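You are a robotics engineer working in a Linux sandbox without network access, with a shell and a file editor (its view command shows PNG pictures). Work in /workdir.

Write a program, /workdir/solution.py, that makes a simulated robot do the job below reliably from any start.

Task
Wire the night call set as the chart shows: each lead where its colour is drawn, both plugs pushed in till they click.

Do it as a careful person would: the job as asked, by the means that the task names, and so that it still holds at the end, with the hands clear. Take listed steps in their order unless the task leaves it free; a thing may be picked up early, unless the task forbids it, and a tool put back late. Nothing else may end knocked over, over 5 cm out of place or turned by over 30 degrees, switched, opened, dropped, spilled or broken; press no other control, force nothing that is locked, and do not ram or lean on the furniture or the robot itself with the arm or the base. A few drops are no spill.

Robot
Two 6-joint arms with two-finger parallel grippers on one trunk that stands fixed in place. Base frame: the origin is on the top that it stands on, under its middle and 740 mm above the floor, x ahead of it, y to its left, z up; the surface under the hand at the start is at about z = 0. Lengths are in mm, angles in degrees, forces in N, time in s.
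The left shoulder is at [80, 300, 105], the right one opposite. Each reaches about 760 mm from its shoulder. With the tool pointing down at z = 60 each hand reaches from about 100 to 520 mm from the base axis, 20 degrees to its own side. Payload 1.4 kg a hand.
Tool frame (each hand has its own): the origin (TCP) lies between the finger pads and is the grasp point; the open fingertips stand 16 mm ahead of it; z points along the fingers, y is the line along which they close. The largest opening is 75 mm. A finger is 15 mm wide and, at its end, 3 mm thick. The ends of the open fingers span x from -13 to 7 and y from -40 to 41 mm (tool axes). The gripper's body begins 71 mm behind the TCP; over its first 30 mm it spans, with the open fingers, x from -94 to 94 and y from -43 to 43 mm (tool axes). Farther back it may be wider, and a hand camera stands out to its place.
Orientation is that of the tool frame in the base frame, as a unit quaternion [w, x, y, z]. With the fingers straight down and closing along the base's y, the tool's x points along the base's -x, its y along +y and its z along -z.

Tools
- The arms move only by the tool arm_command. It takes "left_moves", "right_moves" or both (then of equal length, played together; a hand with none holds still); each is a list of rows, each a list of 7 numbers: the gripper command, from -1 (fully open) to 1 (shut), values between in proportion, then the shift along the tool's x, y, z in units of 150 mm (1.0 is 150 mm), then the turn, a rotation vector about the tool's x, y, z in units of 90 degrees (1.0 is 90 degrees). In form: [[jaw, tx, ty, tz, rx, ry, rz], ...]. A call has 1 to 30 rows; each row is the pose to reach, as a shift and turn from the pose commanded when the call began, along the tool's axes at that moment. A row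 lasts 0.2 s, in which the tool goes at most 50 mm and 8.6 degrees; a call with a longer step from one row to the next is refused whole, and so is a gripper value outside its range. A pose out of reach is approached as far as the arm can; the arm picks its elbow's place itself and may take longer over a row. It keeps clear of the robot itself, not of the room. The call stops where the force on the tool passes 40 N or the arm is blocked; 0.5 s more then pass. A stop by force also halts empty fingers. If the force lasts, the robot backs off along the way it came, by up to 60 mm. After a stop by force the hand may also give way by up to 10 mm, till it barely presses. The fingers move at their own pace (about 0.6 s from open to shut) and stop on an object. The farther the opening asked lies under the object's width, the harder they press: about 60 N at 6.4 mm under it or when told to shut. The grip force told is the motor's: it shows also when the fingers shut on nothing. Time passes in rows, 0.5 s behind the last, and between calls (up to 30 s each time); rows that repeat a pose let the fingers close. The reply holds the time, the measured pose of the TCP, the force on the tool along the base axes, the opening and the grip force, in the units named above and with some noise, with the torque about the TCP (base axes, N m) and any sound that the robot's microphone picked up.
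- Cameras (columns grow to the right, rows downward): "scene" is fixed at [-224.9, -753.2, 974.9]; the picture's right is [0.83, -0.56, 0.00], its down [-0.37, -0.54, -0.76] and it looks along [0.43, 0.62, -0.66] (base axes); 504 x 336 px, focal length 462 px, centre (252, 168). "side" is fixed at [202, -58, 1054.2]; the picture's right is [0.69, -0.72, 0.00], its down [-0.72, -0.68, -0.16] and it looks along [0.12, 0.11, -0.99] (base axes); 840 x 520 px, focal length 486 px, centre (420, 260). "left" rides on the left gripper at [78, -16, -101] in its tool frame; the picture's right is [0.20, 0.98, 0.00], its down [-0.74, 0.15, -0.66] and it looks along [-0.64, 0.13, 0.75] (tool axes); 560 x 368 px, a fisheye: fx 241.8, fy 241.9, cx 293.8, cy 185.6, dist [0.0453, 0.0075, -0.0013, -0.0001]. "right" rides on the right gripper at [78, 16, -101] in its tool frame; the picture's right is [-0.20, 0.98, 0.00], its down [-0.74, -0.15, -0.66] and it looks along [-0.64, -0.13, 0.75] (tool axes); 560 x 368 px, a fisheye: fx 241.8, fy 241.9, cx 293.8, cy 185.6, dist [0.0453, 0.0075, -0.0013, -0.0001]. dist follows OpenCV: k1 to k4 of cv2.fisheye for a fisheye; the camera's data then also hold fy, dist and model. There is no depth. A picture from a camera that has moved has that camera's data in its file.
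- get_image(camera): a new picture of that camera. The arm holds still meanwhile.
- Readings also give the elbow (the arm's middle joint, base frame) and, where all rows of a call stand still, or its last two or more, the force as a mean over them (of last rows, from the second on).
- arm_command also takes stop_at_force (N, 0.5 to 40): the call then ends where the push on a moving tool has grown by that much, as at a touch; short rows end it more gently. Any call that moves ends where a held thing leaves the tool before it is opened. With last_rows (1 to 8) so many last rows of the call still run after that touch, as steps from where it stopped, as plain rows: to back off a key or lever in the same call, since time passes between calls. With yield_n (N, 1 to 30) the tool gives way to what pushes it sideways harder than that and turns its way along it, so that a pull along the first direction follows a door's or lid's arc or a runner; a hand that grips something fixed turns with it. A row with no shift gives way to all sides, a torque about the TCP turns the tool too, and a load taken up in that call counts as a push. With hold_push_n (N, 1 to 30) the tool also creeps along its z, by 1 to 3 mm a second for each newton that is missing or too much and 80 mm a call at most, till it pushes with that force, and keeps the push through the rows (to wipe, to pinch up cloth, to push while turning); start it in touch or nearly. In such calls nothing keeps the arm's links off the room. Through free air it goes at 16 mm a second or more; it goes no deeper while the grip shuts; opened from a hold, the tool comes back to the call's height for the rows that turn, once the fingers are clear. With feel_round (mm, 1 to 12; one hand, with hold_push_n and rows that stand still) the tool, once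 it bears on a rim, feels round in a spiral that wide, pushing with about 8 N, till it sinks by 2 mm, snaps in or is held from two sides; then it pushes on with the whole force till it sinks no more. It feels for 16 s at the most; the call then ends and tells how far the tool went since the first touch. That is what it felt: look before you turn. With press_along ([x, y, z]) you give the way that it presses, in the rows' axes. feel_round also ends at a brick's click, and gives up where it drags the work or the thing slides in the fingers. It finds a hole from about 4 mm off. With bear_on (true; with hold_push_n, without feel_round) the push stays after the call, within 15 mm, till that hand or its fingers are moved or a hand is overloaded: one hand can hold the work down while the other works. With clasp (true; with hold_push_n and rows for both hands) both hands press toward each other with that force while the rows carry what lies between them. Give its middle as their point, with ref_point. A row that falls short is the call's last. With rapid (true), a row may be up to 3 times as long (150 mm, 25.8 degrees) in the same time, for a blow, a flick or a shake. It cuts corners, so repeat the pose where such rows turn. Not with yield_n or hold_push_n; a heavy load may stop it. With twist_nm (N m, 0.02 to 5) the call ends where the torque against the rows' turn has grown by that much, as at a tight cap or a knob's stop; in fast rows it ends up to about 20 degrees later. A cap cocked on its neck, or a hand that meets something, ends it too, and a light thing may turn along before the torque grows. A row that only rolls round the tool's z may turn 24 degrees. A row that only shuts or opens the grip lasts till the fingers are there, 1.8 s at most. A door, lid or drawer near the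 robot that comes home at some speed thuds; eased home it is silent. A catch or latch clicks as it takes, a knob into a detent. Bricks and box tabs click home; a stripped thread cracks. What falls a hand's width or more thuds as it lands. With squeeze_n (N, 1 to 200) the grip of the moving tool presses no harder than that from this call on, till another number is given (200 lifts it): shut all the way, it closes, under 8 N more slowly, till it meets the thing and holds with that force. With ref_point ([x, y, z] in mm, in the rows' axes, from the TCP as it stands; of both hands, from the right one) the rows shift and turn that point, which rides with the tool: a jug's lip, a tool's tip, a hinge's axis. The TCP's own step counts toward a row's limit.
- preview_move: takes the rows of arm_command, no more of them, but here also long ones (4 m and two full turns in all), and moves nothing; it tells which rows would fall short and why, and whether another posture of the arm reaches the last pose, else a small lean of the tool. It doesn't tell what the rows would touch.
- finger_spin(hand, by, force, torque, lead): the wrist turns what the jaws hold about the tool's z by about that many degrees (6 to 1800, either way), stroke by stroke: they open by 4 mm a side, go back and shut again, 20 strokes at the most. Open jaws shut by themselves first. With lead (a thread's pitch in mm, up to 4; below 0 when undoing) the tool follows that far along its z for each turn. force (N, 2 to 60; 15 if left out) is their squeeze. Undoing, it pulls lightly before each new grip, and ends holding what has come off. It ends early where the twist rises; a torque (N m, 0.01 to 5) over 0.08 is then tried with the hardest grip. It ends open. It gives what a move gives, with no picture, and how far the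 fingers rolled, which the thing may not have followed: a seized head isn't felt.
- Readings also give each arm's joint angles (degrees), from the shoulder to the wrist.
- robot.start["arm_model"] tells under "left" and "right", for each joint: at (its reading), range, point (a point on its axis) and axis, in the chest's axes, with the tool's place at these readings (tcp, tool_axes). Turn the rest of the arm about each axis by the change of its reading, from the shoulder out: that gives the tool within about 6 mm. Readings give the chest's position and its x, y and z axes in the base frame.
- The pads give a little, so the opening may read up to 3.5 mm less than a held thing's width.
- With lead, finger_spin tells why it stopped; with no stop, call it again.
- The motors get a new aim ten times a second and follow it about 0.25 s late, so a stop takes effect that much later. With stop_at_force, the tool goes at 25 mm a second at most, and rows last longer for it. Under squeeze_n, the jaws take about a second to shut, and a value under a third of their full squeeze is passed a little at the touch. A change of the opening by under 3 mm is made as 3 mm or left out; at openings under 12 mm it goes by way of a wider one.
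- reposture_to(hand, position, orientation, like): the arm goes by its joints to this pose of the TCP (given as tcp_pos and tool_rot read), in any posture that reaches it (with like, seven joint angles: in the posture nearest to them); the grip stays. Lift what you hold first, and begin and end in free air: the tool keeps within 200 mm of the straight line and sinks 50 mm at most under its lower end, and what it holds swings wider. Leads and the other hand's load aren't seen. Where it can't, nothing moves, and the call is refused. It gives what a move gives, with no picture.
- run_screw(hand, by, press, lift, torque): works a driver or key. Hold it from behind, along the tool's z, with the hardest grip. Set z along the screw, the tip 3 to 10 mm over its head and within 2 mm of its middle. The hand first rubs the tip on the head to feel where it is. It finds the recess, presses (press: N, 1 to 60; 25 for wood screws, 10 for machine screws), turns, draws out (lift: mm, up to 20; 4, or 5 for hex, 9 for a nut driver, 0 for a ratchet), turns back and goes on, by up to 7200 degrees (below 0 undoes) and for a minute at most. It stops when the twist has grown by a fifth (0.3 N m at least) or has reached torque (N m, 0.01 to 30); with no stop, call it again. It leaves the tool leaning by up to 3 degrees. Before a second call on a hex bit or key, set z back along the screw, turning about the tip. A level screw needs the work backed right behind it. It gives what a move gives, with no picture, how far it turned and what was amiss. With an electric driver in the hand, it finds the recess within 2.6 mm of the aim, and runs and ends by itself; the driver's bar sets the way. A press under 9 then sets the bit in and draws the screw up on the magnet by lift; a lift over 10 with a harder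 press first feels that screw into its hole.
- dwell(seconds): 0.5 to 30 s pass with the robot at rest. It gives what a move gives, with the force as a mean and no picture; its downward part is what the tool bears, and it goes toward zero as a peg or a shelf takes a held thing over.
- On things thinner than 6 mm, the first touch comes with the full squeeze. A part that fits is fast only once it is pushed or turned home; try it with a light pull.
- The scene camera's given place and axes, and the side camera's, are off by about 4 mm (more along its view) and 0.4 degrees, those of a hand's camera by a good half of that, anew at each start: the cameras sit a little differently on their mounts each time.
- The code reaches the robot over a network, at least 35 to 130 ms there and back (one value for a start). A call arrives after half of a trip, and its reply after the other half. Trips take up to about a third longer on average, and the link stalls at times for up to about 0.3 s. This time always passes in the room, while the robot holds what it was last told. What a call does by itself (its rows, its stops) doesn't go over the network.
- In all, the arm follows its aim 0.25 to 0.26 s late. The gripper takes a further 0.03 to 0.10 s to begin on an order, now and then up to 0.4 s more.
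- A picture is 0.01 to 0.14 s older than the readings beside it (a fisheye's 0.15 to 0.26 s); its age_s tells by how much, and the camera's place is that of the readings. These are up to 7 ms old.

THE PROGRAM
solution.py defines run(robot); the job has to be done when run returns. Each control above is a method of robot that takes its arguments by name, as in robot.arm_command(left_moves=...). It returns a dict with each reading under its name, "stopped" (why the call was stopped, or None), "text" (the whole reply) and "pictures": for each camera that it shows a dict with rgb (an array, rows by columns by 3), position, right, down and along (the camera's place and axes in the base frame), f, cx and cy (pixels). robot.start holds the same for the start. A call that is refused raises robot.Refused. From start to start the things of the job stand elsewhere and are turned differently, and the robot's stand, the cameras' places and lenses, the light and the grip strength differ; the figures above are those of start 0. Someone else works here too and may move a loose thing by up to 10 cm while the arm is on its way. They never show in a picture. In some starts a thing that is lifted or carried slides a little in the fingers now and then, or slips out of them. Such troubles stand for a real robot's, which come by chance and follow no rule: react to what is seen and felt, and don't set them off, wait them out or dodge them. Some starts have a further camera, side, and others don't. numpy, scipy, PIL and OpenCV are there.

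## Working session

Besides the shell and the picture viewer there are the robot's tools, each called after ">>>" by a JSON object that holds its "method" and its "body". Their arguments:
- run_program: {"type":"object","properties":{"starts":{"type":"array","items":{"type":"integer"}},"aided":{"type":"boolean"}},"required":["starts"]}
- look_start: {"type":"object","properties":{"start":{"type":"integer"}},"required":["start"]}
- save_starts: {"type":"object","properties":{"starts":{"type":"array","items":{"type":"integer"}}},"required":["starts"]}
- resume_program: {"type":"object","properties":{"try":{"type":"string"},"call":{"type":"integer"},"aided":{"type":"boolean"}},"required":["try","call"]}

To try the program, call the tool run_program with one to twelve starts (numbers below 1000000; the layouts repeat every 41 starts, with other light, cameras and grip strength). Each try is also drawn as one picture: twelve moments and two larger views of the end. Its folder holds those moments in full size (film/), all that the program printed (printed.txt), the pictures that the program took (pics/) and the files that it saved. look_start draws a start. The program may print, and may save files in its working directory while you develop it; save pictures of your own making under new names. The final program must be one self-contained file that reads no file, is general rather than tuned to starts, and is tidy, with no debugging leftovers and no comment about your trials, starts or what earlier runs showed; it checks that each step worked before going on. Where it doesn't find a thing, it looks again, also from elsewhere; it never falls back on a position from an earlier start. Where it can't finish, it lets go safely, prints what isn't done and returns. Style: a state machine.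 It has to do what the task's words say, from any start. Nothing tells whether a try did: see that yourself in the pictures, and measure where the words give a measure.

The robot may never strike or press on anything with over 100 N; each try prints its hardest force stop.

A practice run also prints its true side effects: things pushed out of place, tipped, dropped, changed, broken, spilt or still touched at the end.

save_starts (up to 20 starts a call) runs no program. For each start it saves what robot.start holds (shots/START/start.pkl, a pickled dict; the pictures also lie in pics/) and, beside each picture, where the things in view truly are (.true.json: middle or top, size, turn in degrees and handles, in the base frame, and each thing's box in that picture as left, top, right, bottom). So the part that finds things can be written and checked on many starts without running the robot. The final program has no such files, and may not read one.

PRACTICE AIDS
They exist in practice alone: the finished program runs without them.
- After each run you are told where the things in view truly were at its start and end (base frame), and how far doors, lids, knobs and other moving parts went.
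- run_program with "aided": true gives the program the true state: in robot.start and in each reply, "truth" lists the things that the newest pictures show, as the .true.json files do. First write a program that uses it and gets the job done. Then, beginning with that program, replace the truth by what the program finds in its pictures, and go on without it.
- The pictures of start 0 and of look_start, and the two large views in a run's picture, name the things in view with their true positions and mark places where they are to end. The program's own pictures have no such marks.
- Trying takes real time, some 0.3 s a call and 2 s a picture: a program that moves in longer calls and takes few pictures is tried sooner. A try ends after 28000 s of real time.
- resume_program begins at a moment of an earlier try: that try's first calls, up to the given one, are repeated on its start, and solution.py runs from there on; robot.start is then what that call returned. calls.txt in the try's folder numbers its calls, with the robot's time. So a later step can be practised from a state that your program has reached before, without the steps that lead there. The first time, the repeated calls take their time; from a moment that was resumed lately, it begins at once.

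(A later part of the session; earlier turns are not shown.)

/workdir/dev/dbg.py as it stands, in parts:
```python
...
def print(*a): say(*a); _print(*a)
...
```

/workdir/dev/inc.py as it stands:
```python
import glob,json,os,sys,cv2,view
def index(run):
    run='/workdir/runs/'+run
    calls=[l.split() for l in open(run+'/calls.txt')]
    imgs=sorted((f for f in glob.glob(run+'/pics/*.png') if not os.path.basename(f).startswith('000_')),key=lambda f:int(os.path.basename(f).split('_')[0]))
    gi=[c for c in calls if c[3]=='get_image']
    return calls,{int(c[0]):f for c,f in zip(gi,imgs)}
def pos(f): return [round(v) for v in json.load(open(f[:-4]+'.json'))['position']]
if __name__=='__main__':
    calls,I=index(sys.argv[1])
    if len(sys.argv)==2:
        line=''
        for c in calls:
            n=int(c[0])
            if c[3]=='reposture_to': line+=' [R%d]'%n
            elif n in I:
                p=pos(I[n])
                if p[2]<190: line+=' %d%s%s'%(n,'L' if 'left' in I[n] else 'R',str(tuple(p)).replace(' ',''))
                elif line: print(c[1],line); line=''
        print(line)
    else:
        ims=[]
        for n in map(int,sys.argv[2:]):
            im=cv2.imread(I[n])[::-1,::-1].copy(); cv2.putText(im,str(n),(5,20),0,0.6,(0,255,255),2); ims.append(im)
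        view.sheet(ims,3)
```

>>> {"method": "run_program", "body": {"starts": [21209,52915,113324,164057,317070,373928,451322,551735,655962,747115,839709,947556]}}

```text
start 21209: the program ran to its end; ended at 935 s after 683 calls; force stops 0; side effects: none; picture: runs/043_start21209/film.png
truly, at the start (base frame, mm): black lead middle [301.0, 96.0, 2.0]; black plug middle [414.0, 129.0, 6.0], turned -91.0 degrees; black plug middle [413.0, 61.0, 6.0], turned -91.0 degrees; blue lead middle [245.0, -66.0, 4.0]; blue plug middle [384.0, -44.0, 7.0], turned -89.0 degrees; blue plug middle [349.0, -113.0, 8.0], turned -90.0 degrees; red lead middle [237.0, 244.0, 3.0]; red plug middle [361.0, 218.0, 8.0], turned -116.0 degrees; red plug middle [332.0, 157.0, 8.0], turned -118.0 degrees; green lead middle [289.0, 311.0, 4.0]; green plug middle [384.0, 387.0, 6.0], turned -64.0 degrees; green plug middle [405.0, 324.0, 6.0], turned -69.0 degrees; yellow lead middle [201.0, -135.0, 3.0]; yellow plug middle [303.0, -161.0, 7.0], turned -130.0 degrees; yellow plug middle [299.0, -221.0, 6.0], turned -118.0 degrees
truly, at the end (base frame, mm): black lead middle [365.0, 242.0, 25.0]; black plug middle [460.0, 365.0, 42.0], turned -89.0 degrees; black plug middle [460.0, 125.0, 42.0], turned -91.0 degrees; blue lead middle [351.0, 204.0, 21.0]; blue plug middle [470.0, 260.0, 42.0], turned -90.0 degrees; blue plug middle [470.0, 168.0, 42.0], turned -90.0 degrees; red lead middle [350.0, -11.0, 19.0]; red plug middle [470.0, 36.0, 42.0], turned -90.0 degrees; red plug middle [470.0, -55.0, 42.0], turned -90.0 degrees; green lead middle [363.0, -26.0, 25.0]; green plug middle [462.0, 80.0, 42.0], turned -90.0 degrees; green plug middle [462.0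, -139.0, 42.0], turned -90.0 degrees; yellow lead middle [407.0, -272.0, 30.0]; yellow plug middle [462.0, -265.0, 42.0], turned -90.0 degrees; yellow plug middle [462.0, -181.0, 42.0], turned -90.0 degrees
All five leads are wired as the chart shows.

start 52915: the program ran to its end; ended at 818 s after 595 calls; force stops 0; side effects: none; picture: runs/043_start52915/film.png
truly, at the start (base frame, mm): black lead middle [318.0, -16.0, 2.0]; black plug middle [426.0, 3.0, 6.0], turned -87.0 degrees; black plug middle [430.0, -65.0, 6.0], turned -87.0 degrees; blue lead middle [227.0, -68.0, 3.0]; blue plug middle [354.0, -64.0, 8.0], turned -103.0 degrees; blue plug middle [339.0, -130.0, 8.0], turned -103.0 degrees; red lead middle [211.0, 130.0, 3.0]; red plug middle [319.0, 199.0, 8.0], turned -73.0 degrees; red plug middle [339.0, 134.0, 8.0], turned -73.0 degrees; green lead middle [261.0, 322.0, 2.0]; green plug middle [375.0, 359.0, 6.0], turned -88.0 degrees; green plug middle [376.0, 291.0, 6.0], turned -88.0 degrees; yellow lead middle [303.0, -291.0, 2.0]; yellow plug middle [414.0, -246.0, 6.0], turned -84.0 degrees; yellow plug middle [421.0, -314.0, 6.0], turned -84.0 degrees
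truly, at the end (base frame, mm): black lead middle [367.0, 250.0, 25.0]; black plug middle [460.0, 365.0, 42.0], turned -89.0 degrees; black plug middle [460.0, 125.0, 43.0], turned -91.0 degrees; blue lead middle [350.0, 215.0, 19.0]; blue plug middle [470.0, 260.0, 42.0], turned -90.0 degrees; blue plug middle [470.0, 168.0, 42.0], turned -90.0 degrees; red lead middle [357.0, -20.0, 34.0]; red plug middle [470.0, 36.0, 42.0], turned -90.0 degrees; red plug middle [470.0, -55.0, 42.0], turned -90.0 degrees; green lead middle [360.0, -34.0, 43.0]; green plug middle [462.0, 80.0, 42.0], turned -90.0 degrees; green plug middle [462.0, -139.0, 42.0], turned -90.0 degrees; yellow lead middle [350.0, -215.0, 25.0]; yellow plug middle [462.0, -181.0, 42.0], turned -90.0 degrees; yellow plug middle [462.0, -265.0, 42.0], turned -90.0 degrees
All five leads are wired as the chart shows.

start 113324: the program ran to its end; ended at 906 s after 680 calls; force stops 0; side effects: none; picture: runs/043_start113324/film.png
truly, at the start (base frame, mm): black lead middle [285.0, -25.0, 2.0]; black plug middle [380.0, 11.0, 6.0], turned -68.0 degrees; black plug middle [406.0, -52.0, 6.0], turned -68.0 degrees; blue lead middle [197.0, -76.0, 3.0]; blue plug middle [325.0, -81.0, 8.0], turned -108.0 degrees; blue plug middle [304.0, -146.0, 8.0], turned -108.0 degrees; red lead middle [243.0, 119.0, 3.0]; red plug middle [348.0, 191.0, 8.0], turned -71.0 degrees; red plug middle [370.0, 126.0, 8.0], turned -71.0 degrees; green lead middle [196.0, 273.0, 2.0]; green plug middle [303.0, 326.0, 6.0], turned -80.0 degrees; green plug middle [315.0, 259.0, 6.0], turned -80.0 degrees; yellow lead middle [287.0, -212.0, 2.0]; yellow plug middle [401.0, -171.0, 6.0],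 turned -87.0 degrees; yellow plug middle [404.0, -239.0, 6.0], turned -87.0 degrees
truly, at the end (base frame, mm): black lead middle [371.0, 196.0, 24.0]; black plug middle [460.0, 315.0, 42.0], turned -89.0 degrees; black plug middle [460.0, 74.0, 42.0], turned 91.0 degrees; blue lead middle [350.0, 160.0, 23.0]; blue plug middle [470.0, 210.0, 42.0], turned -90.0 degrees; blue plug middle [470.0, 118.0, 42.0], turned -90.0 degrees; red lead middle [357.0, -70.0, 33.0]; red plug middle [470.0, -14.0, 42.0], turned -90.0 degrees; red plug middle [470.0, -105.0, 42.0], turned -90.0 degrees; green lead middle [360.0, -83.0, 43.0]; green plug middle [462.0, 30.0, 42.0], turned -90.0 degrees; green plug middle [462.0, -189.0, 42.0], turned -90.0 degrees; yellow lead middle [350.0, -271.0, 23.0]; yellow plug middle [462.0, -231.0, 42.0], turned -90.0 degrees; yellow plug middle [462.0, -315.0, 42.0], turned -90.0 degrees
All five leads are wired as the chart shows.

start 164057: the program ran to its end; ended at 953 s after 698 calls; force stops 0; side effects: none; picture: runs/043_start164057/film.png
truly, at the start (base frame, mm): black lead middle [300.0, -75.0, 5.0]; black plug middle [387.0, 1.0, 6.0], turned -66.0 degrees; black plug middle [415.0, -61.0, 6.0], turned -66.0 degrees; blue lead middle [187.0, -122.0, 4.0]; blue plug middle [288.0, -48.0, 8.0], turned -70.0 degrees; blue plug middle [315.0, -105.0, 8.0], turned -72.0 degrees; red lead middle [238.0, 114.0, 3.0]; red plug middle [332.0, 202.0, 8.0], turned -64.0 degrees; red plug middle [363.0, 139.0, 8.0], turned -64.0 degrees; green lead middle [307.0, 200.0, 3.0]; green plug middle [408.0, 266.0, 6.0], turned -74.0 degrees; green plug middle [426.0, 201.0, 6.0], turned -74.0 degrees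; yellow lead middle [211.0, -156.0, 2.0]; yellow plug middle [331.0, -170.0, 6.0], turned -113.0 degrees; yellow plug middle [303.0, -231.0, 6.0], turned -110.0 degrees
truly, at the end (base frame, mm): black lead middle [365.0, 240.0, 27.0]; black plug middle [460.0, 365.0, 42.0], turned -89.0 degrees; black plug middle [460.0, 125.0, 42.0], turned -91.0 degrees; blue lead middle [350.0, 212.0, 22.0]; blue plug middle [470.0, 260.0, 42.0], turned -90.0 degrees; blue plug middle [470.0, 168.0, 42.0], turned -90.0 degrees; red lead middle [350.0, -11.0, 20.0]; red plug middle [470.0, 36.0, 42.0], turned -90.0 degrees; red plug middle [470.0, -55.0, 42.0], turned -90.0 degrees; green lead middle [361.0, -31.0, 25.0]; green plug middle [462.0, 80.0, 42.0], turned -90.0 degrees; green plug middle [462.0, -139.0, 42.0], turned -90.0 degrees; yellow lead middle [350.0, -221.0, 23.0]; yellow plug middle [462.0, -181.0, 42.0], turned -90.0 degrees; yellow plug middle [462.0, -265.0, 42.0], turned -90.0 degrees
All five leads are wired as the chart shows.

start 317070: the program ran to its end; ended at 882 s after 657 calls; force stops 0; side effects: none; picture: runs/043_start317070/film.png
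truly, at the start (base frame, mm): black lead middle [306.0, -105.0, 2.0]; black plug middle [413.0, -60.0, 6.0], turned -86.0 degrees; black plug middle [424.0, -128.0, 6.0], turned -84.0 degrees; blue lead middle [185.0, -99.0, 3.0]; blue plug middle [313.0, -95.0, 8.0], turned -103.0 degrees; blue plug middle [294.0, -166.0, 8.0], turned -106.0 degrees; red lead middle [241.0, 90.0, 3.0]; red plug middle [356.0, 146.0, 8.0], turned -79.0 degrees; red plug middle [369.0, 79.0, 8.0], turned -79.0 degrees; green lead middle [300.0, 261.0, 2.0]; green plug middle [420.0, 264.0, 6.0], turned -105.0 degrees; green plug middle [402.0, 198.0, 6.0], turned -105.0 degrees; yellow lead middle [274.0, -210.0, 2.0]; yellow plug middle [394.0, -232.0, 6.0], turned -119.0 degrees; yellow plug middle [360.0, -292.0, 6.0], turned -119.0 degrees
truly, at the end (base frame, mm): black lead middle [366.0, 192.0, 25.0]; black plug middle [460.0, 315.0, 42.0], turned -90.0 degrees; black plug middle [460.0, 74.0, 42.0], turned -90.0 degrees; blue lead middle [350.0, 157.0, 21.0]; blue plug middle [470.0, 210.0, 42.0], turned -90.0 degrees; blue plug middle [470.0, 118.0, 42.0], turned -90.0 degrees; red lead middle [357.0, -69.0, 32.0]; red plug middle [470.0, -14.0, 42.0], turned -90.0 degrees; red plug middle [470.0, -105.0, 42.0], turned -90.0 degrees; green lead middle [360.0, -83.0, 43.0]; green plug middle [462.0, 30.0, 42.0], turned -90.0 degrees; green plug middle [462.0, -189.0, 42.0], turned -90.0 degrees; yellow lead middle [350.0, -277.0, 23.0]; yellow plug middle [462.0, -231.0, 42.0], turned -90.0 degrees; yellow plug middle [462.0, -315.0, 42.0], turned -90.0 degrees
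All five leads are wired as the chart shows.

start 373928: the program ran to its end; ended at 980 s after 735 calls; force stops 0; side effects: none; picture: runs/043_start373928/film.png
truly, at the start (base frame, mm): black lead middle [245.0, 74.0, 2.0]; black plug middle [358.0, 100.0, 6.0], turned -91.0 degrees; black plug middle [357.0, 32.0, 6.0], turned -91.0 degrees; blue lead middle [140.0, 8.0, 3.0]; blue plug middle [265.0, 30.0, 8.0], turned -96.0 degrees; blue plug middle [259.0, -38.0, 8.0], turned -96.0 degrees; red lead middle [217.0, 224.0, 3.0]; red plug middle [334.0, 276.0, 8.0], turned -81.0 degrees; red plug middle [344.0, 209.0, 8.0], turned -81.0 degrees; green lead middle [263.0, 484.0, 2.0]; green plug middle [383.0, 485.0, 6.0], turned -106.0 degrees; green plug middle [364.0, 419.0, 6.0], turned -106.0 degrees; yellow lead middle [249.0, -89.0, 2.0]; yellow plug middle [351.0, -25.0, 6.0], turned -74.0 degrees; yellow plug middle [369.0, -91.0, 6.0], turned -74.0 degrees
truly, at the end (base frame, mm): black lead middle [316.0, 293.0, 25.0]; black plug middle [410.0, 415.0, 42.0], turned -89.0 degrees; black plug middle [410.0, 175.0, 43.0], turned -91.0 degrees; blue lead middle [300.0, 255.0, 23.0]; blue plug middle [420.0, 310.0, 42.0], turned -90.0 degrees; blue plug middle [420.0, 218.0, 42.0], turned -90.0 degrees; red lead middle [299.0, 39.0, 21.0]; red plug middle [420.0, 86.0, 42.0], turned -90.0 degrees; red plug middle [420.0, -5.0, 42.0], turned -90.0 degrees; green lead middle [311.0, 21.0, 27.0]; green plug middle [412.0, 130.0, 42.0], turned -89.0 degrees; green plug middle [412.0, -89.0, 42.0], turned -89.0 degrees; yellow lead middle [300.0, -166.0, 26.0]; yellow plug middle [412.0, -131.0, 42.0], turned -90.0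 degrees; yellow plug middle [412.0, -215.0, 42.0], turned -91.0 degrees
trouble in reach_down: the fingers are held off the blue lead
All five leads are wired as the chart shows.

start 451322: the program ran to its end; ended at 955 s after 677 calls; force stops 0; side effects: none; picture: runs/043_start451322/film.png
truly, at the start (base frame, mm): black lead middle [313.0, 155.0, 2.0]; black plug middle [430.0, 149.0, 6.0], turned -110.0 degrees; black plug middle [408.0, 85.0, 6.0], turned -110.0 degrees; blue lead middle [289.0, -111.0, 3.0]; blue plug middle [385.0, -28.0, 8.0], turned -65.0 degrees; blue plug middle [415.0, -89.0, 8.0], turned -65.0 degrees; red lead middle [230.0, 239.0, 4.0]; red plug middle [355.0, 212.0, 8.0], turned -118.0 degrees; red plug middle [323.0, 151.0, 8.0], turned -118.0 degrees; green lead middle [296.0, 372.0, 2.0]; green plug middle [416.0, 381.0, 6.0], turned -102.0 degrees; green plug middle [401.0, 315.0, 6.0], turned -102.0 degrees; yellow lead middle [218.0, -224.0, 2.0]; yellow plug middle [335.0, -197.0, 6.0], turned -93.0 degrees; yellow plug middle [331.0, -265.0, 6.0], turned -93.0 degrees
truly, at the end (base frame, mm): black lead middle [365.0, 241.0, 26.0]; black plug middle [460.0, 365.0, 42.0], turned -90.0 degrees; black plug middle [460.0, 124.0, 42.0], turned -91.0 degrees; blue lead middle [350.0, 210.0, 21.0]; blue plug middle [470.0, 260.0, 42.0], turned -90.0 degrees; blue plug middle [470.0, 168.0, 42.0], turned -90.0 degrees; red lead middle [350.0, -12.0, 20.0]; red plug middle [470.0, 36.0, 42.0], turned -90.0 degrees; red plug middle [470.0, -55.0, 42.0], turned -90.0 degrees; green lead middle [361.0, -28.0, 26.0]; green plug middle [462.0, 80.0, 42.0], turned -90.0 degrees; green plug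 middle [462.0, -139.0, 42.0], turned -90.0 degrees; yellow lead middle [350.0, -216.0, 26.0]; yellow plug middle [462.0, -181.0, 42.0], turned -90.0 degrees; yellow plug middle [462.0, -265.0, 42.0], turned -90.0 degrees
All five leads are wired as the chart shows.

start 551735: the program ran to its end; ended at 834 s after 610 calls; force stops 0; side effects: none; picture: runs/043_start551735/film.png
truly, at the start (base frame, mm): black lead middle [278.0, 63.0, 2.0]; black plug middle [392.0, 90.0, 6.0], turned -94.0 degrees; black plug middle [388.0, 22.0, 6.0], turned -94.0 degrees; blue lead middle [237.0, -113.0, 3.0]; blue plug middle [355.0, -66.0, 8.0], turned -84.0 degrees; blue plug middle [363.0, -134.0, 8.0], turned -84.0 degrees; red lead middle [269.0, 205.0, 3.0]; red plug middle [396.0, 204.0, 8.0], turned -103.0 degrees; red plug middle [379.0, 137.0, 8.0], turned -107.0 degrees; green lead middle [284.0, 242.0, 4.0]; green plug middle [356.0, 322.0, 6.0], turned -63.0 degrees; green plug middle [412.0, 273.0, 6.0], turned -68.0 degrees; yellow lead middle [210.0, -227.0, 2.0]; yellow plug middle [326.0, -199.0, 6.0], turned -93.0 degrees; yellow plug middle [323.0, -267.0, 6.0], turned -93.0 degrees
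truly, at the end (base frame, mm): black lead middle [365.0, 243.0, 28.0]; black plug middle [460.0, 365.0, 43.0], turned -88.0 degrees; black plug middle [460.0, 125.0, 42.0], turned -91.0 degrees; blue lead middle [350.0, 210.0, 22.0]; blue plug middle [470.0, 260.0, 42.0], turned -90.0 degrees; blue plug middle [470.0, 168.0, 42.0], turned -90.0 degrees; red lead middle [350.0, -15.0, 21.0]; red plug middle [470.0, 36.0, 42.0], turned -90.0 degrees; red plug middle [470.0, -55.0, 42.0], turned -90.0 degrees; green lead middle [361.0, -32.0, 28.0]; green plug middle [462.0, 80.0, 42.0], turned -90.0 degrees; green plug middle [462.0, -139.0, 42.0], turned -89.0 degrees; yellow lead middle [349.0, -215.0, 26.0]; yellow plug middle [462.0, -181.0, 42.0], turned -90.0 degrees; yellow plug middle [462.0, -265.0, 42.0], turned -91.0 degrees
All five leads are wired as the chart shows.

start 655962: the program ran to its end; ended at 906 s after 682 calls; force stops 1, the hardest at 40 N; side effects: none; picture: runs/043_start655962/film.png
truly, at the start (base frame, mm): black lead middle [298.0, -19.0, 2.0]; black plug middle [414.0, 1.0, 6.0], turned -97.0 degrees; black plug middle [406.0, -66.0, 6.0], turned -97.0 degrees; blue lead middle [274.0, -130.0, 3.0]; blue plug middle [401.0, -122.0, 8.0], turned -101.0 degrees; blue plug middle [388.0, -188.0, 8.0], turned -101.0 degrees; red lead middle [259.0, 163.0, 3.0]; red plug middle [381.0, 126.0, 8.0], turned -122.0 degrees; red plug middle [345.0, 68.0, 8.0], turned -122.0 degrees; green lead middle [312.0, 312.0, 2.0]; green plug middle [428.0, 280.0, 6.0], turned -122.0 degrees; green plug middle [392.0, 223.0, 6.0], turned -122.0 degrees; yellow lead middle [307.0, -289.0, 2.0]; yellow plug middle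 [420.0, -246.0, 6.0], turned -85.0 degrees; yellow plug middle [425.0, -314.0, 6.0], turned -85.0 degrees
truly, at the end (base frame, mm): black lead middle [365.0, 143.0, 27.0]; black plug middle [460.0, 265.0, 42.0], turned -89.0 degrees; black plug middle [460.0, 24.0, 42.0], turned -90.0 degrees; blue lead middle [350.0, 115.0, 20.0]; blue plug middle [469.0, 160.0, 42.0], turned -90.0 degrees; blue plug middle [470.0, 68.0, 42.0], turned -90.0 degrees; red lead middle [351.0, -116.0, 20.0]; red plug middle [470.0, -64.0, 42.0], turned -90.0 degrees; red plug middle [470.0, -155.0, 42.0], turned -90.0 degrees; green lead middle [362.0, -130.0, 24.0]; green plug middle [462.0, -20.0, 42.0], turned -89.0 degrees; green plug middle [462.0, -239.0, 42.0], turned -91.0 degrees; yellow lead middle [350.0, -315.0, 25.0]; yellow plug middle [462.0, -281.0, 42.0], turned -90.0 degrees; yellow plug middle [462.0, -365.0, 42.0], turned -91.0 degrees
trouble in lift: stopped in row 2 (left hand): the force on the tool passed its limit at 40 N (the readings are from after the stop); the commanded pose is now the measured one
All five leads are wired as the chart shows.

start 747115: the program ran to its end; ended at 854 s after 654 calls; force stops 0; side effects: none; picture: runs/043_start747115/film.png
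truly, at the start (base frame, mm): black lead middle [312.0, 80.0, 2.0]; black plug middle [387.0, 170.0, 6.0], turned -57.0 degrees; black plug middle [425.0, 113.0, 6.0], turned -57.0 degrees; blue lead middle [225.0, -120.0, 3.0]; blue plug middle [317.0, -32.0, 8.0], turned -62.0 degrees; blue plug middle [349.0, -92.0, 8.0], turned -61.0 degrees; red lead middle [241.0, 306.0, 4.0]; red plug middle [366.0, 311.0, 7.0], turned -103.0 degrees; red plug middle [355.0, 240.0, 7.0], turned -105.0 degrees; green lead middle [259.0, 376.0, 2.0]; green plug middle [351.0, 452.0, 6.0], turned -67.0 degrees; green plug middle [378.0, 389.0, 6.0], turned -68.0 degrees; yellow lead middle [185.0, -232.0, 3.0]; yellow plug middle [242.0, -122.0, 7.0], turned -41.0 degrees; yellow plug middle [300.0, -189.0, 6.0], turned -52.0 degrees
truly, at the end (base frame, mm): black lead middle [366.0, 293.0, 28.0]; black plug middle [460.0, 415.0, 43.0], turned -88.0 degrees; black plug middle [460.0, 174.0, 42.0], turned -91.0 degrees; blue lead middle [350.0, 260.0, 22.0]; blue plug middle [470.0, 310.0, 42.0], turned -90.0 degrees; blue plug middle [470.0, 218.0, 42.0], turned -90.0 degrees; red lead middle [350.0, 37.0, 20.0]; red plug middle [470.0, 86.0, 42.0], turned -90.0 degrees; red plug middle [470.0, -5.0, 42.0], turned -90.0 degrees; green lead middle [361.0, 20.0, 27.0]; green plug middle [462.0, 130.0, 42.0], turned -90.0 degrees; green plug middle [462.0, -89.0, 42.0], turned -90.0 degrees; yellow lead middle [349.0, -170.0, 25.0]; yellow plug middle [462.0, -131.0, 42.0], turned -91.0 degrees; yellow plug middle [462.0, -215.0, 42.0], turned -90.0 degrees
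All five leads are wired as the chart shows.

start 839709: the program ran to its end; ended at 818 s after 606 calls; force stops 0; side effects: none; picture: runs/043_start839709/film.png
truly, at the start (base frame, mm): black lead middle [290.0, 82.0, 2.0]; black plug middle [407.0, 84.0, 6.0], turned -106.0 degrees; black plug middle [389.0, 18.0, 6.0], turned -106.0 degrees; blue lead middle [258.0, -137.0, 3.0]; blue plug middle [361.0, -63.0, 8.0], turned -70.0 degrees; blue plug middle [385.0, -127.0, 8.0], turned -70.0 degrees; red lead middle [253.0, 173.0, 3.0]; red plug middle [377.0, 208.0, 8.0], turned -90.0 degrees; red plug middle [377.0, 140.0, 8.0], turned -90.0 degrees; green lead middle [199.0, 352.0, 2.0]; green plug middle [317.0, 330.0, 6.0], turned -117.0 degrees; green plug middle [286.0, 270.0, 6.0], turned -117.0 degrees; yellow lead middle [205.0, -240.0, 2.0]; yellow plug middle [320.0, -204.0, 6.0], turned -89.0 degrees; yellow plug middle [321.0, -272.0, 6.0], turned -89.0 degrees
truly, at the end (base frame, mm): black lead middle [366.0, 243.0, 28.0]; black plug middle [460.0, 365.0, 43.0], turned -88.0 degrees; black plug middle [460.0, 125.0, 42.0], turned -91.0 degrees; blue lead middle [350.0, 210.0, 22.0]; blue plug middle [470.0, 260.0, 42.0], turned -90.0 degrees; blue plug middle [469.0, 168.0, 42.0], turned -90.0 degrees; red lead middle [350.0, -9.0, 19.0]; red plug middle [470.0, 36.0, 42.0], turned -90.0 degrees; red plug middle [470.0, -55.0, 42.0], turned -90.0 degrees; green lead middle [361.0, -31.0, 24.0]; green plug middle [462.0, 80.0, 42.0], turned -90.0 degrees; green plug middle [462.0, -139.0, 42.0], turned -91.0 degrees; yellow lead middle [350.0, -216.0, 26.0]; yellow plug middle [462.0, -181.0, 42.0],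 turned -90.0 degrees; yellow plug middle [462.0, -265.0, 42.0], turned -91.0 degrees
All five leads are wired as the chart shows.

start 947556: the program ran to its end; ended at 791 s after 603 calls; force stops 0; side effects: none; picture: runs/043_start947556/film.png
truly, at the start (base frame, mm): black lead middle [314.0, 21.0, 2.0]; black plug middle [417.0, 77.0, 6.0], turned -78.0 degrees; black plug middle [431.0, 11.0, 6.0], turned -78.0 degrees; blue lead middle [282.0, -112.0, 3.0]; blue plug middle [397.0, -57.0, 8.0], turned -80.0 degrees; blue plug middle [409.0, -124.0, 8.0], turned -80.0 degrees; red lead middle [260.0, 269.0, 3.0]; red plug middle [382.0, 231.0, 8.0], turned -123.0 degrees; red plug middle [345.0, 173.0, 8.0], turned -123.0 degrees; green lead middle [185.0, 321.0, 4.0]; green plug middle [305.0, 331.0, 6.0], turned -102.0 degrees; green plug middle [291.0, 264.0, 6.0], turned -102.0 degrees; yellow lead middle [302.0, -308.0, 2.0]; yellow plug middle [383.0, -219.0, 6.0], turned -59.0 degrees; yellow plug middle [418.0, -277.0, 6.0], turned -59.0 degrees
truly, at the end (base frame, mm): black lead middle [365.0, 243.0, 28.0]; black plug middle [460.0, 365.0, 43.0], turned -88.0 degrees; black plug middle [460.0, 125.0, 42.0], turned -91.0 degrees; blue lead middle [350.0, 210.0, 22.0]; blue plug middle [470.0, 260.0, 42.0], turned -90.0 degrees; blue plug middle [470.0, 168.0, 42.0], turned -90.0 degrees; red lead middle [350.0, -8.0, 19.0]; red plug middle [470.0, 36.0, 42.0], turned -90.0 degrees; red plug middle [470.0, -55.0, 42.0], turned -90.0 degrees; green lead middle [361.0, -31.0, 25.0]; green plug middle [462.0, 80.0, 42.0], turned -90.0 degrees; green plug middle [462.0, -139.0, 42.0], turned -90.0 degrees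; yellow lead middle [350.0, -215.0, 25.0]; yellow plug middle [462.0, -181.0, 42.0], turned -90.0 degrees; yellow plug middle [462.0, -265.0, 42.0], turned -91.0 degrees
All five leads are wired as the chart shows.
```

```bash
cd /workdir/dev; python3 inc.py 043_start655962 | grep -A1 "\[R" | tail -3; python3 inc.py 043_start373928 | head -8; python3 inc.py 043_start21209; grep -c reposture ../runs/04[23]_*/calls.txt
```

```text
--
257.9  163L(273,281,116) 167L(273,284,54) 169L(273,284,54) [R171] [R172]
317.0  196L(308,340,113) 200L(308,341,54) 202L(308,341,54)
5.4  [R1] [R2]
73.2  21L(187,246,114) 25L(191,246,57) 27L(192,246,56)
106.3  60L(106,-35,120) 64L(107,-44,66)
180.6  83L(130,38,118) 87L(135,32,59) 89L(135,32,60) 102L(222,227,136) 105L(242,228,88) 108L(239,242,87) 110L(236,240,84)
245.8  136L(206,207,117) 140L(206,210,57) 142L(206,210,57) 147L(222,323,133) 150L(246,322,86) 153L(244,329,88) 155L(240,330,85) 157L(243,329,87) 159L(242,330,87)
307.2  187L(248,520,113) 191L(248,523,56) 193L(249,522,56)
377.4  226L(216,19,120) 230L(216,20,60) 232L(217,19,59) 246L(244,205,137) 249L(267,205,91) 252L(263,194,97)
432.2  277L(250,262,120) 281L(249,267,57) 283L(249,267,57) 288L(242,432,130) 291L(265,431,87) 294L(261,445,84) 296L(260,442,81)
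5.7  [R1] [R2]
75.7  21L(221,256,117) 25L(222,259,59) 27L(223,259,59)
143.2  61R(216,142,112) 65R(224,143,63) 67R(224,143,63)
227.2  100L(189,-151,129) 104L(195,-153,68) 106L(195,-154,68) 120L(269,167,152) 123L(294,164,99) 126L(290,180,97) 128L(288,179,98) 130L(288,179,97) 132L(288,180,98)
289.9  158L(247,155,122) 162L(253,156,62) 164L(253,156,62) 169L(271,264,143) 172L(295,263,96) 175L(291,268,96) 177L(291,266,95) 179L(290,266,95) 181L(291,267,94)
360.7  208L(270,28,122) 212L(274,31,62) 214L(274,31,62) 228L(293,142,152) 231L(315,141,103) 234L(311,128,107)
421.9  259L(299,213,122) 263L(300,215,62) 265L(300,215,62) 271L(290,375,140) 274L(313,375,94) 277L(306,386,88) 279L(307,382,89) 281L(307,386,89) 283L(306,384,88)
487.2  308R(279,-222,116) 312R(270,-216,57) 314R(269,-215,56)
567.0  347L(202,522,118) 351L(204,525,58) 353L(205,526,58) 367L(268,56,153) 370L(293,55,104) 373L(284,36,100) 375L(284,37,101)
628.2  403R(263,16,116) 407R(265,22,58) 409R(265,21,57) 414R(273,-82,140) 417R(298,-81,88) 420R(291,-66,86) 422R(290,-65,88) 424R(292,-66,88)
698.5  454R(272,-350,116) 458R(272,-351,56) 460R(273,-351,56) 473R(290,-168,137) 476R(314,-167,88) 479R(308,-153,88)
737.6  504L(117,-60,123) 508L(126,-69,67) 510L(127,-69,67)
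786.3  536L(227,23,121) 540L(233,21,64) 542L(233,20,64) 547L(284,95,154) 550L(310,94,105) 553L(304,78,103)
858.3  578R(243,-512,117) 582R(245,-515,59) 584R(246,-516,58) 598R(290,-185,135) 601R(316,-182,88) 604R(312,-190,90) 606R(312,-191,91) 608R(312,-189,91)
915.4  633R(320,-74,115) 637R(314,-78,56) 639R(315,-78,55) 644R(292,-268,136) 647R(315,-268,87) 650R(310,-281,86) 652R(310,-280,87) 654R(310,-279,87) 656R(309,-279,86)

../runs/042_start30/calls.txt:2
../runs/042_start31/calls.txt:2
../runs/042_start32/calls.txt:2
../runs/042_start33/calls.txt:2
../runs/042_start34/calls.txt:2
../runs/042_start36/calls.txt:2
../runs/042_start37/calls.txt:2
../runs/042_start38/calls.txt:2
../runs/042_start40/calls.txt:2
../runs/043_start113324/calls.txt:2
../runs/043_start164057/calls.txt:2
../runs/043_start21209/calls.txt:2
../runs/043_start317070/calls.txt:2
../runs/043_start373928/calls.txt:2
../runs/043_start451322/calls.txt:2
../runs/043_start52915/calls.txt:2
../runs/043_start551735/calls.txt:2
../runs/043_start655962/calls.txt:4
../runs/043_start747115/calls.txt:2
../runs/043_start839709/calls.txt:2
../runs/043_start947556/calls.txt:2
```

View /workdir/runs/043_start21209/film.png

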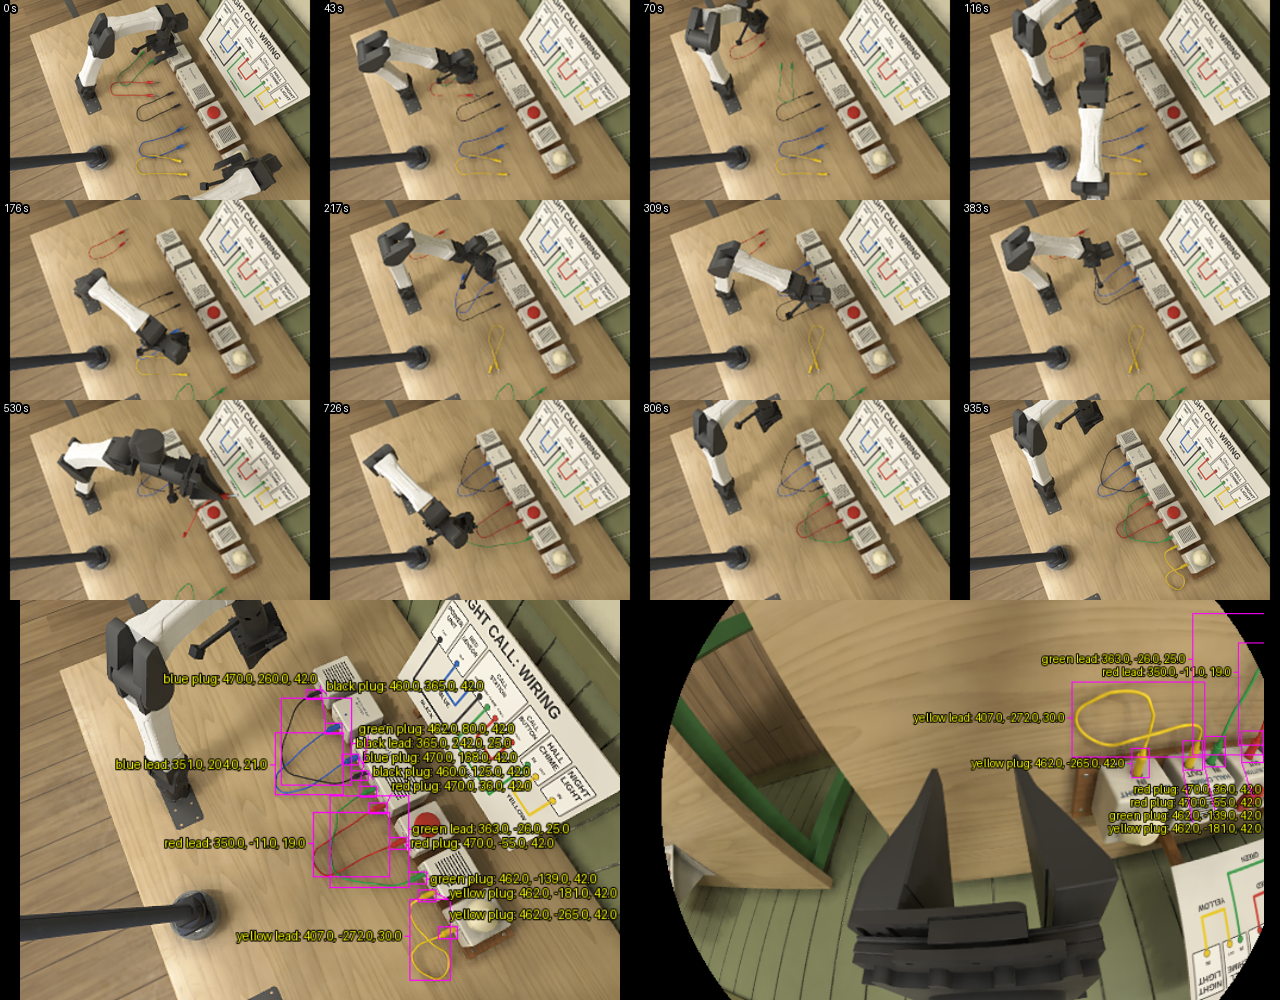

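```bash
cd /workdir/dev; sed -n 163,184p ../runs/043_start655962/calls.txt | tr '\n' ';'; python3 inc.py 043_start655962 163 167 169; cp /tmp/a.png /tmp/b.png; python3 inc.py 043_start373928 60 64 87; python3 -c "
import cv2,numpy as np
cv2.imwrite('/tmp/a.png',np.vstack([cv2.imread('/tmp/b.png'),cv2.imread('/tmp/a.png')]))"
```

```text
163 237.9 s get_image;164 239.8 s arm_command;165 241.0 s arm_command;166 242.3 s arm_command;167 242.4 s get_image;168 243.7 s arm_command;169 243.7 s get_image;170 244.8 s arm_command;171 245.6 s reposture_to;172 246.3 s reposture_to;173 247.5 s arm_command;174 249.1 s arm_command;175 250.4 s arm_command;176 251.4 s arm_command;177 252.8 s arm_command;178 253.9 s arm_command;179 255.3 s arm_command;180 257.9 s arm_command;181 257.9 s get_image;182 258.1 s get_image;183 260.7 s arm_command;184 260.7 s get_image;
```

View /tmp/a.png

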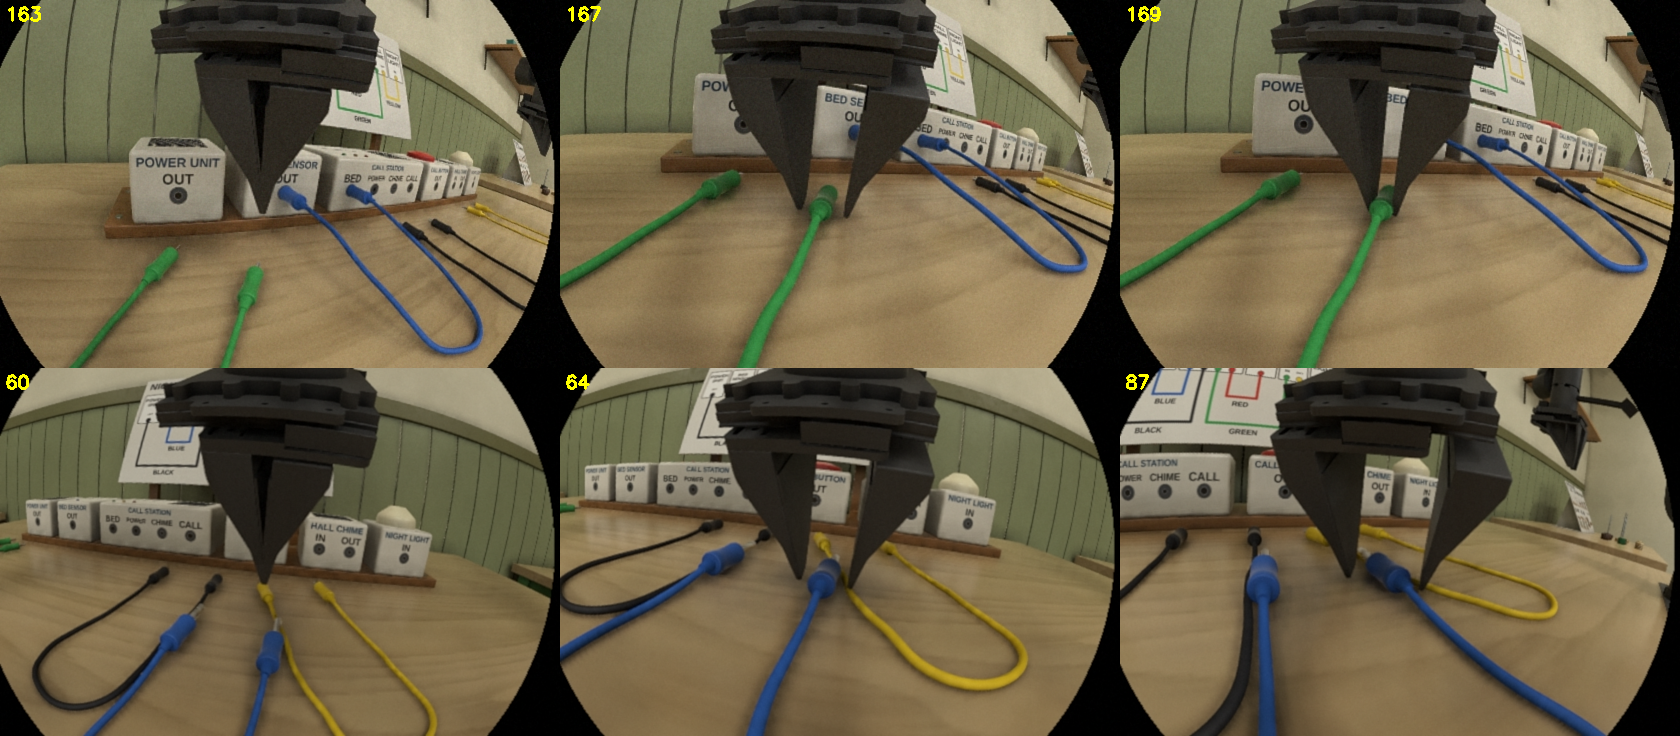

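```bash
cd /workdir; cat > solution.py <<'E'
def run(robot):
    print([l for l in robot.start["text"].splitlines() if l.startswith(("heard", "left_tcp_pos"))])
E
```

```text
(no output)
```

>>> {"method": "resume_program", "body": {"try": "043_start21209", "call": 110}}

```text
start 21209: the program ran to its end; ended at 180 s after 0 calls; force stops 0; side effects: call blue lead b is still touched; picture: runs/044_start21209/film.png
truly, at the start (base frame, mm): black lead middle [301.0, 96.0, 2.0]; black plug middle [414.0, 129.0, 6.0], turned -91.0 degrees; black plug middle [413.0, 61.0, 6.0], turned -91.0 degrees; blue lead middle [245.0, -66.0, 4.0]; blue plug middle [384.0, -44.0, 7.0], turned -89.0 degrees; blue plug middle [349.0, -113.0, 8.0], turned -90.0 degrees; red lead middle [237.0, 244.0, 3.0]; red plug middle [361.0, 218.0, 8.0], turned -116.0 degrees; red plug middle [332.0, 157.0, 8.0], turned -118.0 degrees; green lead middle [289.0, 311.0, 4.0]; green plug middle [384.0, 387.0, 6.0], turned -64.0 degrees; green plug middle [405.0, 324.0, 6.0], turned -69.0 degrees; yellow lead middle [201.0, -135.0, 3.0]; yellow plug middle [303.0, -161.0, 7.0], turned -130.0 degrees; yellow plug middle [299.0, -221.0, 6.0], turned -118.0 degrees
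truly, at the end (base frame, mm): black lead middle [301.0, 99.0, 2.0]; black plug middle [413.0, 131.0, 6.0], turned -97.0 degrees; black plug middle [413.0, 61.0, 6.0], turned -91.0 degrees; blue lead middle [237.0, -24.0, 137.0]; blue plug middle [363.0, -32.0, 8.0], turned 41.0 degrees; blue plug middle [263.0, -93.0, 290.0], turned -155.0 degrees; red lead middle [218.0, 500.0, 3.0]; red plug middle [351.0, 547.0, 8.0], turned -82.0 degrees; red plug middle [325.0, 483.0, 8.0], turned -68.0 degrees; green lead middle [281.0, -321.0, 3.0]; green plug middle [271.0, -346.0, 6.0], turned 143.0 degrees; green plug middle [409.0, -347.0, 6.0], turned -83.0 degrees; yellow lead middle [249.0, -68.0, 15.0]; yellow plug middle [276.0, -162.0, 7.0], turned 28.0 degrees; yellow plug middle [252.0, -190.0, 7.0], turned -4.0 degrees
['left_tcp_pos: [242.1, -89.2, 320.6]']
```

>>> {"method": "resume_program", "body": {"try": "043_start21209", "call": 112}}

```text
start 21209: the program ran to its end; ended at 183 s after 0 calls; force stops 0; side effects: call blue lead b is still touched; picture: runs/045_start21209/film.png
truly, at the start (base frame, mm): black lead middle [301.0, 96.0, 2.0]; black plug middle [414.0, 129.0, 6.0], turned -91.0 degrees; black plug middle [413.0, 61.0, 6.0], turned -91.0 degrees; blue lead middle [245.0, -66.0, 4.0]; blue plug middle [384.0, -44.0, 7.0], turned -89.0 degrees; blue plug middle [349.0, -113.0, 8.0], turned -90.0 degrees; red lead middle [237.0, 244.0, 3.0]; red plug middle [361.0, 218.0, 8.0], turned -116.0 degrees; red plug middle [332.0, 157.0, 8.0], turned -118.0 degrees; green lead middle [289.0, 311.0, 4.0]; green plug middle [384.0, 387.0, 6.0], turned -64.0 degrees; green plug middle [405.0, 324.0, 6.0], turned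 -69.0 degrees; yellow lead middle [201.0, -135.0, 3.0]; yellow plug middle [303.0, -161.0, 7.0], turned -130.0 degrees; yellow plug middle [299.0, -221.0, 6.0], turned -118.0 degrees
truly, at the end (base frame, mm): black lead middle [301.0, 99.0, 2.0]; black plug middle [413.0, 131.0, 6.0], turned -97.0 degrees; black plug middle [413.0, 61.0, 6.0], turned -91.0 degrees; blue lead middle [308.0, -30.0, 215.0]; blue plug middle [372.0, -35.0, 24.0], turned 23.0 degrees; blue plug middle [362.0, -62.0, 399.0], turned -141.0 degrees; red lead middle [218.0, 500.0, 3.0]; red plug middle [351.0, 547.0, 8.0], turned -82.0 degrees; red plug middle [325.0, 483.0, 8.0], turned -68.0 degrees; green lead middle [281.0, -321.0, 3.0]; green plug middle [271.0, -346.0, 6.0], turned 143.0 degrees; green plug middle [409.0, -347.0, 6.0], turned -83.0 degrees; yellow lead middle [299.0, -76.0, 27.0]; yellow plug middle [280.0, -170.0, 8.0], turned -2.0 degrees; yellow plug middle [249.0, -185.0, 6.0], turned -29.0 degrees
['left_tcp_pos: [337.0, -50.0, 428.4]']
```

>>> {"method": "resume_program", "body": {"try": "043_start21209", "call": 114}}

```text
start 21209: the program ran to its end; ended at 186 s after 0 calls; force stops 0; side effects: call blue lead b is still touched; picture: runs/046_start21209/film.png
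truly, at the start (base frame, mm): black lead middle [301.0, 96.0, 2.0]; black plug middle [414.0, 129.0, 6.0], turned -91.0 degrees; black plug middle [413.0, 61.0, 6.0], turned -91.0 degrees; blue lead middle [245.0, -66.0, 4.0]; blue plug middle [384.0, -44.0, 7.0], turned -89.0 degrees; blue plug middle [349.0, -113.0, 8.0], turned -90.0 degrees; red lead middle [237.0, 244.0, 3.0]; red plug middle [361.0, 218.0, 8.0], turned -116.0 degrees; red plug middle [332.0, 157.0, 8.0], turned -118.0 degrees; green lead middle [289.0, 311.0, 4.0]; green plug middle [384.0, 387.0, 6.0], turned -64.0 degrees; green plug middle [405.0, 324.0, 6.0], turned -69.0 degrees; yellow lead middle [201.0, -135.0, 3.0]; yellow plug middle [303.0, -161.0, 7.0], turned -130.0 degrees; yellow plug middle [299.0, -221.0, 6.0], turned -118.0 degrees
truly, at the end (base frame, mm): black lead middle [301.0, 99.0, 2.0]; black plug middle [413.0, 131.0, 6.0], turned -97.0 degrees; black plug middle [413.0, 61.0, 6.0], turned -91.0 degrees; blue lead middle [391.0, -33.0, 317.0]; blue plug middle [425.0, -9.0, 106.0], turned 39.0 degrees; blue plug middle [405.0, -58.0, 526.0], turned -136.0 degrees; red lead middle [218.0, 500.0, 3.0]; red plug middle [351.0, 547.0, 8.0], turned -82.0 degrees; red plug middle [325.0, 483.0, 8.0], turned -68.0 degrees; green lead middle [281.0, -321.0, 3.0]; green plug middle [271.0, -346.0, 6.0], turned 143.0 degrees; green plug middle [409.0, -347.0, 6.0], turned -83.0 degrees; yellow lead middle [329.0, -86.0, 4.0]; yellow plug middle [288.0, -179.0, 7.0], turned -10.0 degrees; yellow plug middle [256.0, -181.0, 7.0], turned -45.0 degrees
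['left_tcp_pos: [373.3, -38.0, 549.0]']
```

```bash
cd /workdir; cp dev/old/v38/solution.py solution.py; md5sum solution.py runs/043_start21209/solution.py runs/042_start30/solution.py
```

```text
e7707d33358ed216f1c033b298229bf7  solution.py
e7707d33358ed216f1c033b298229bf7  runs/043_start21209/solution.py
e7707d33358ed216f1c033b298229bf7  runs/042_start30/solution.py
```

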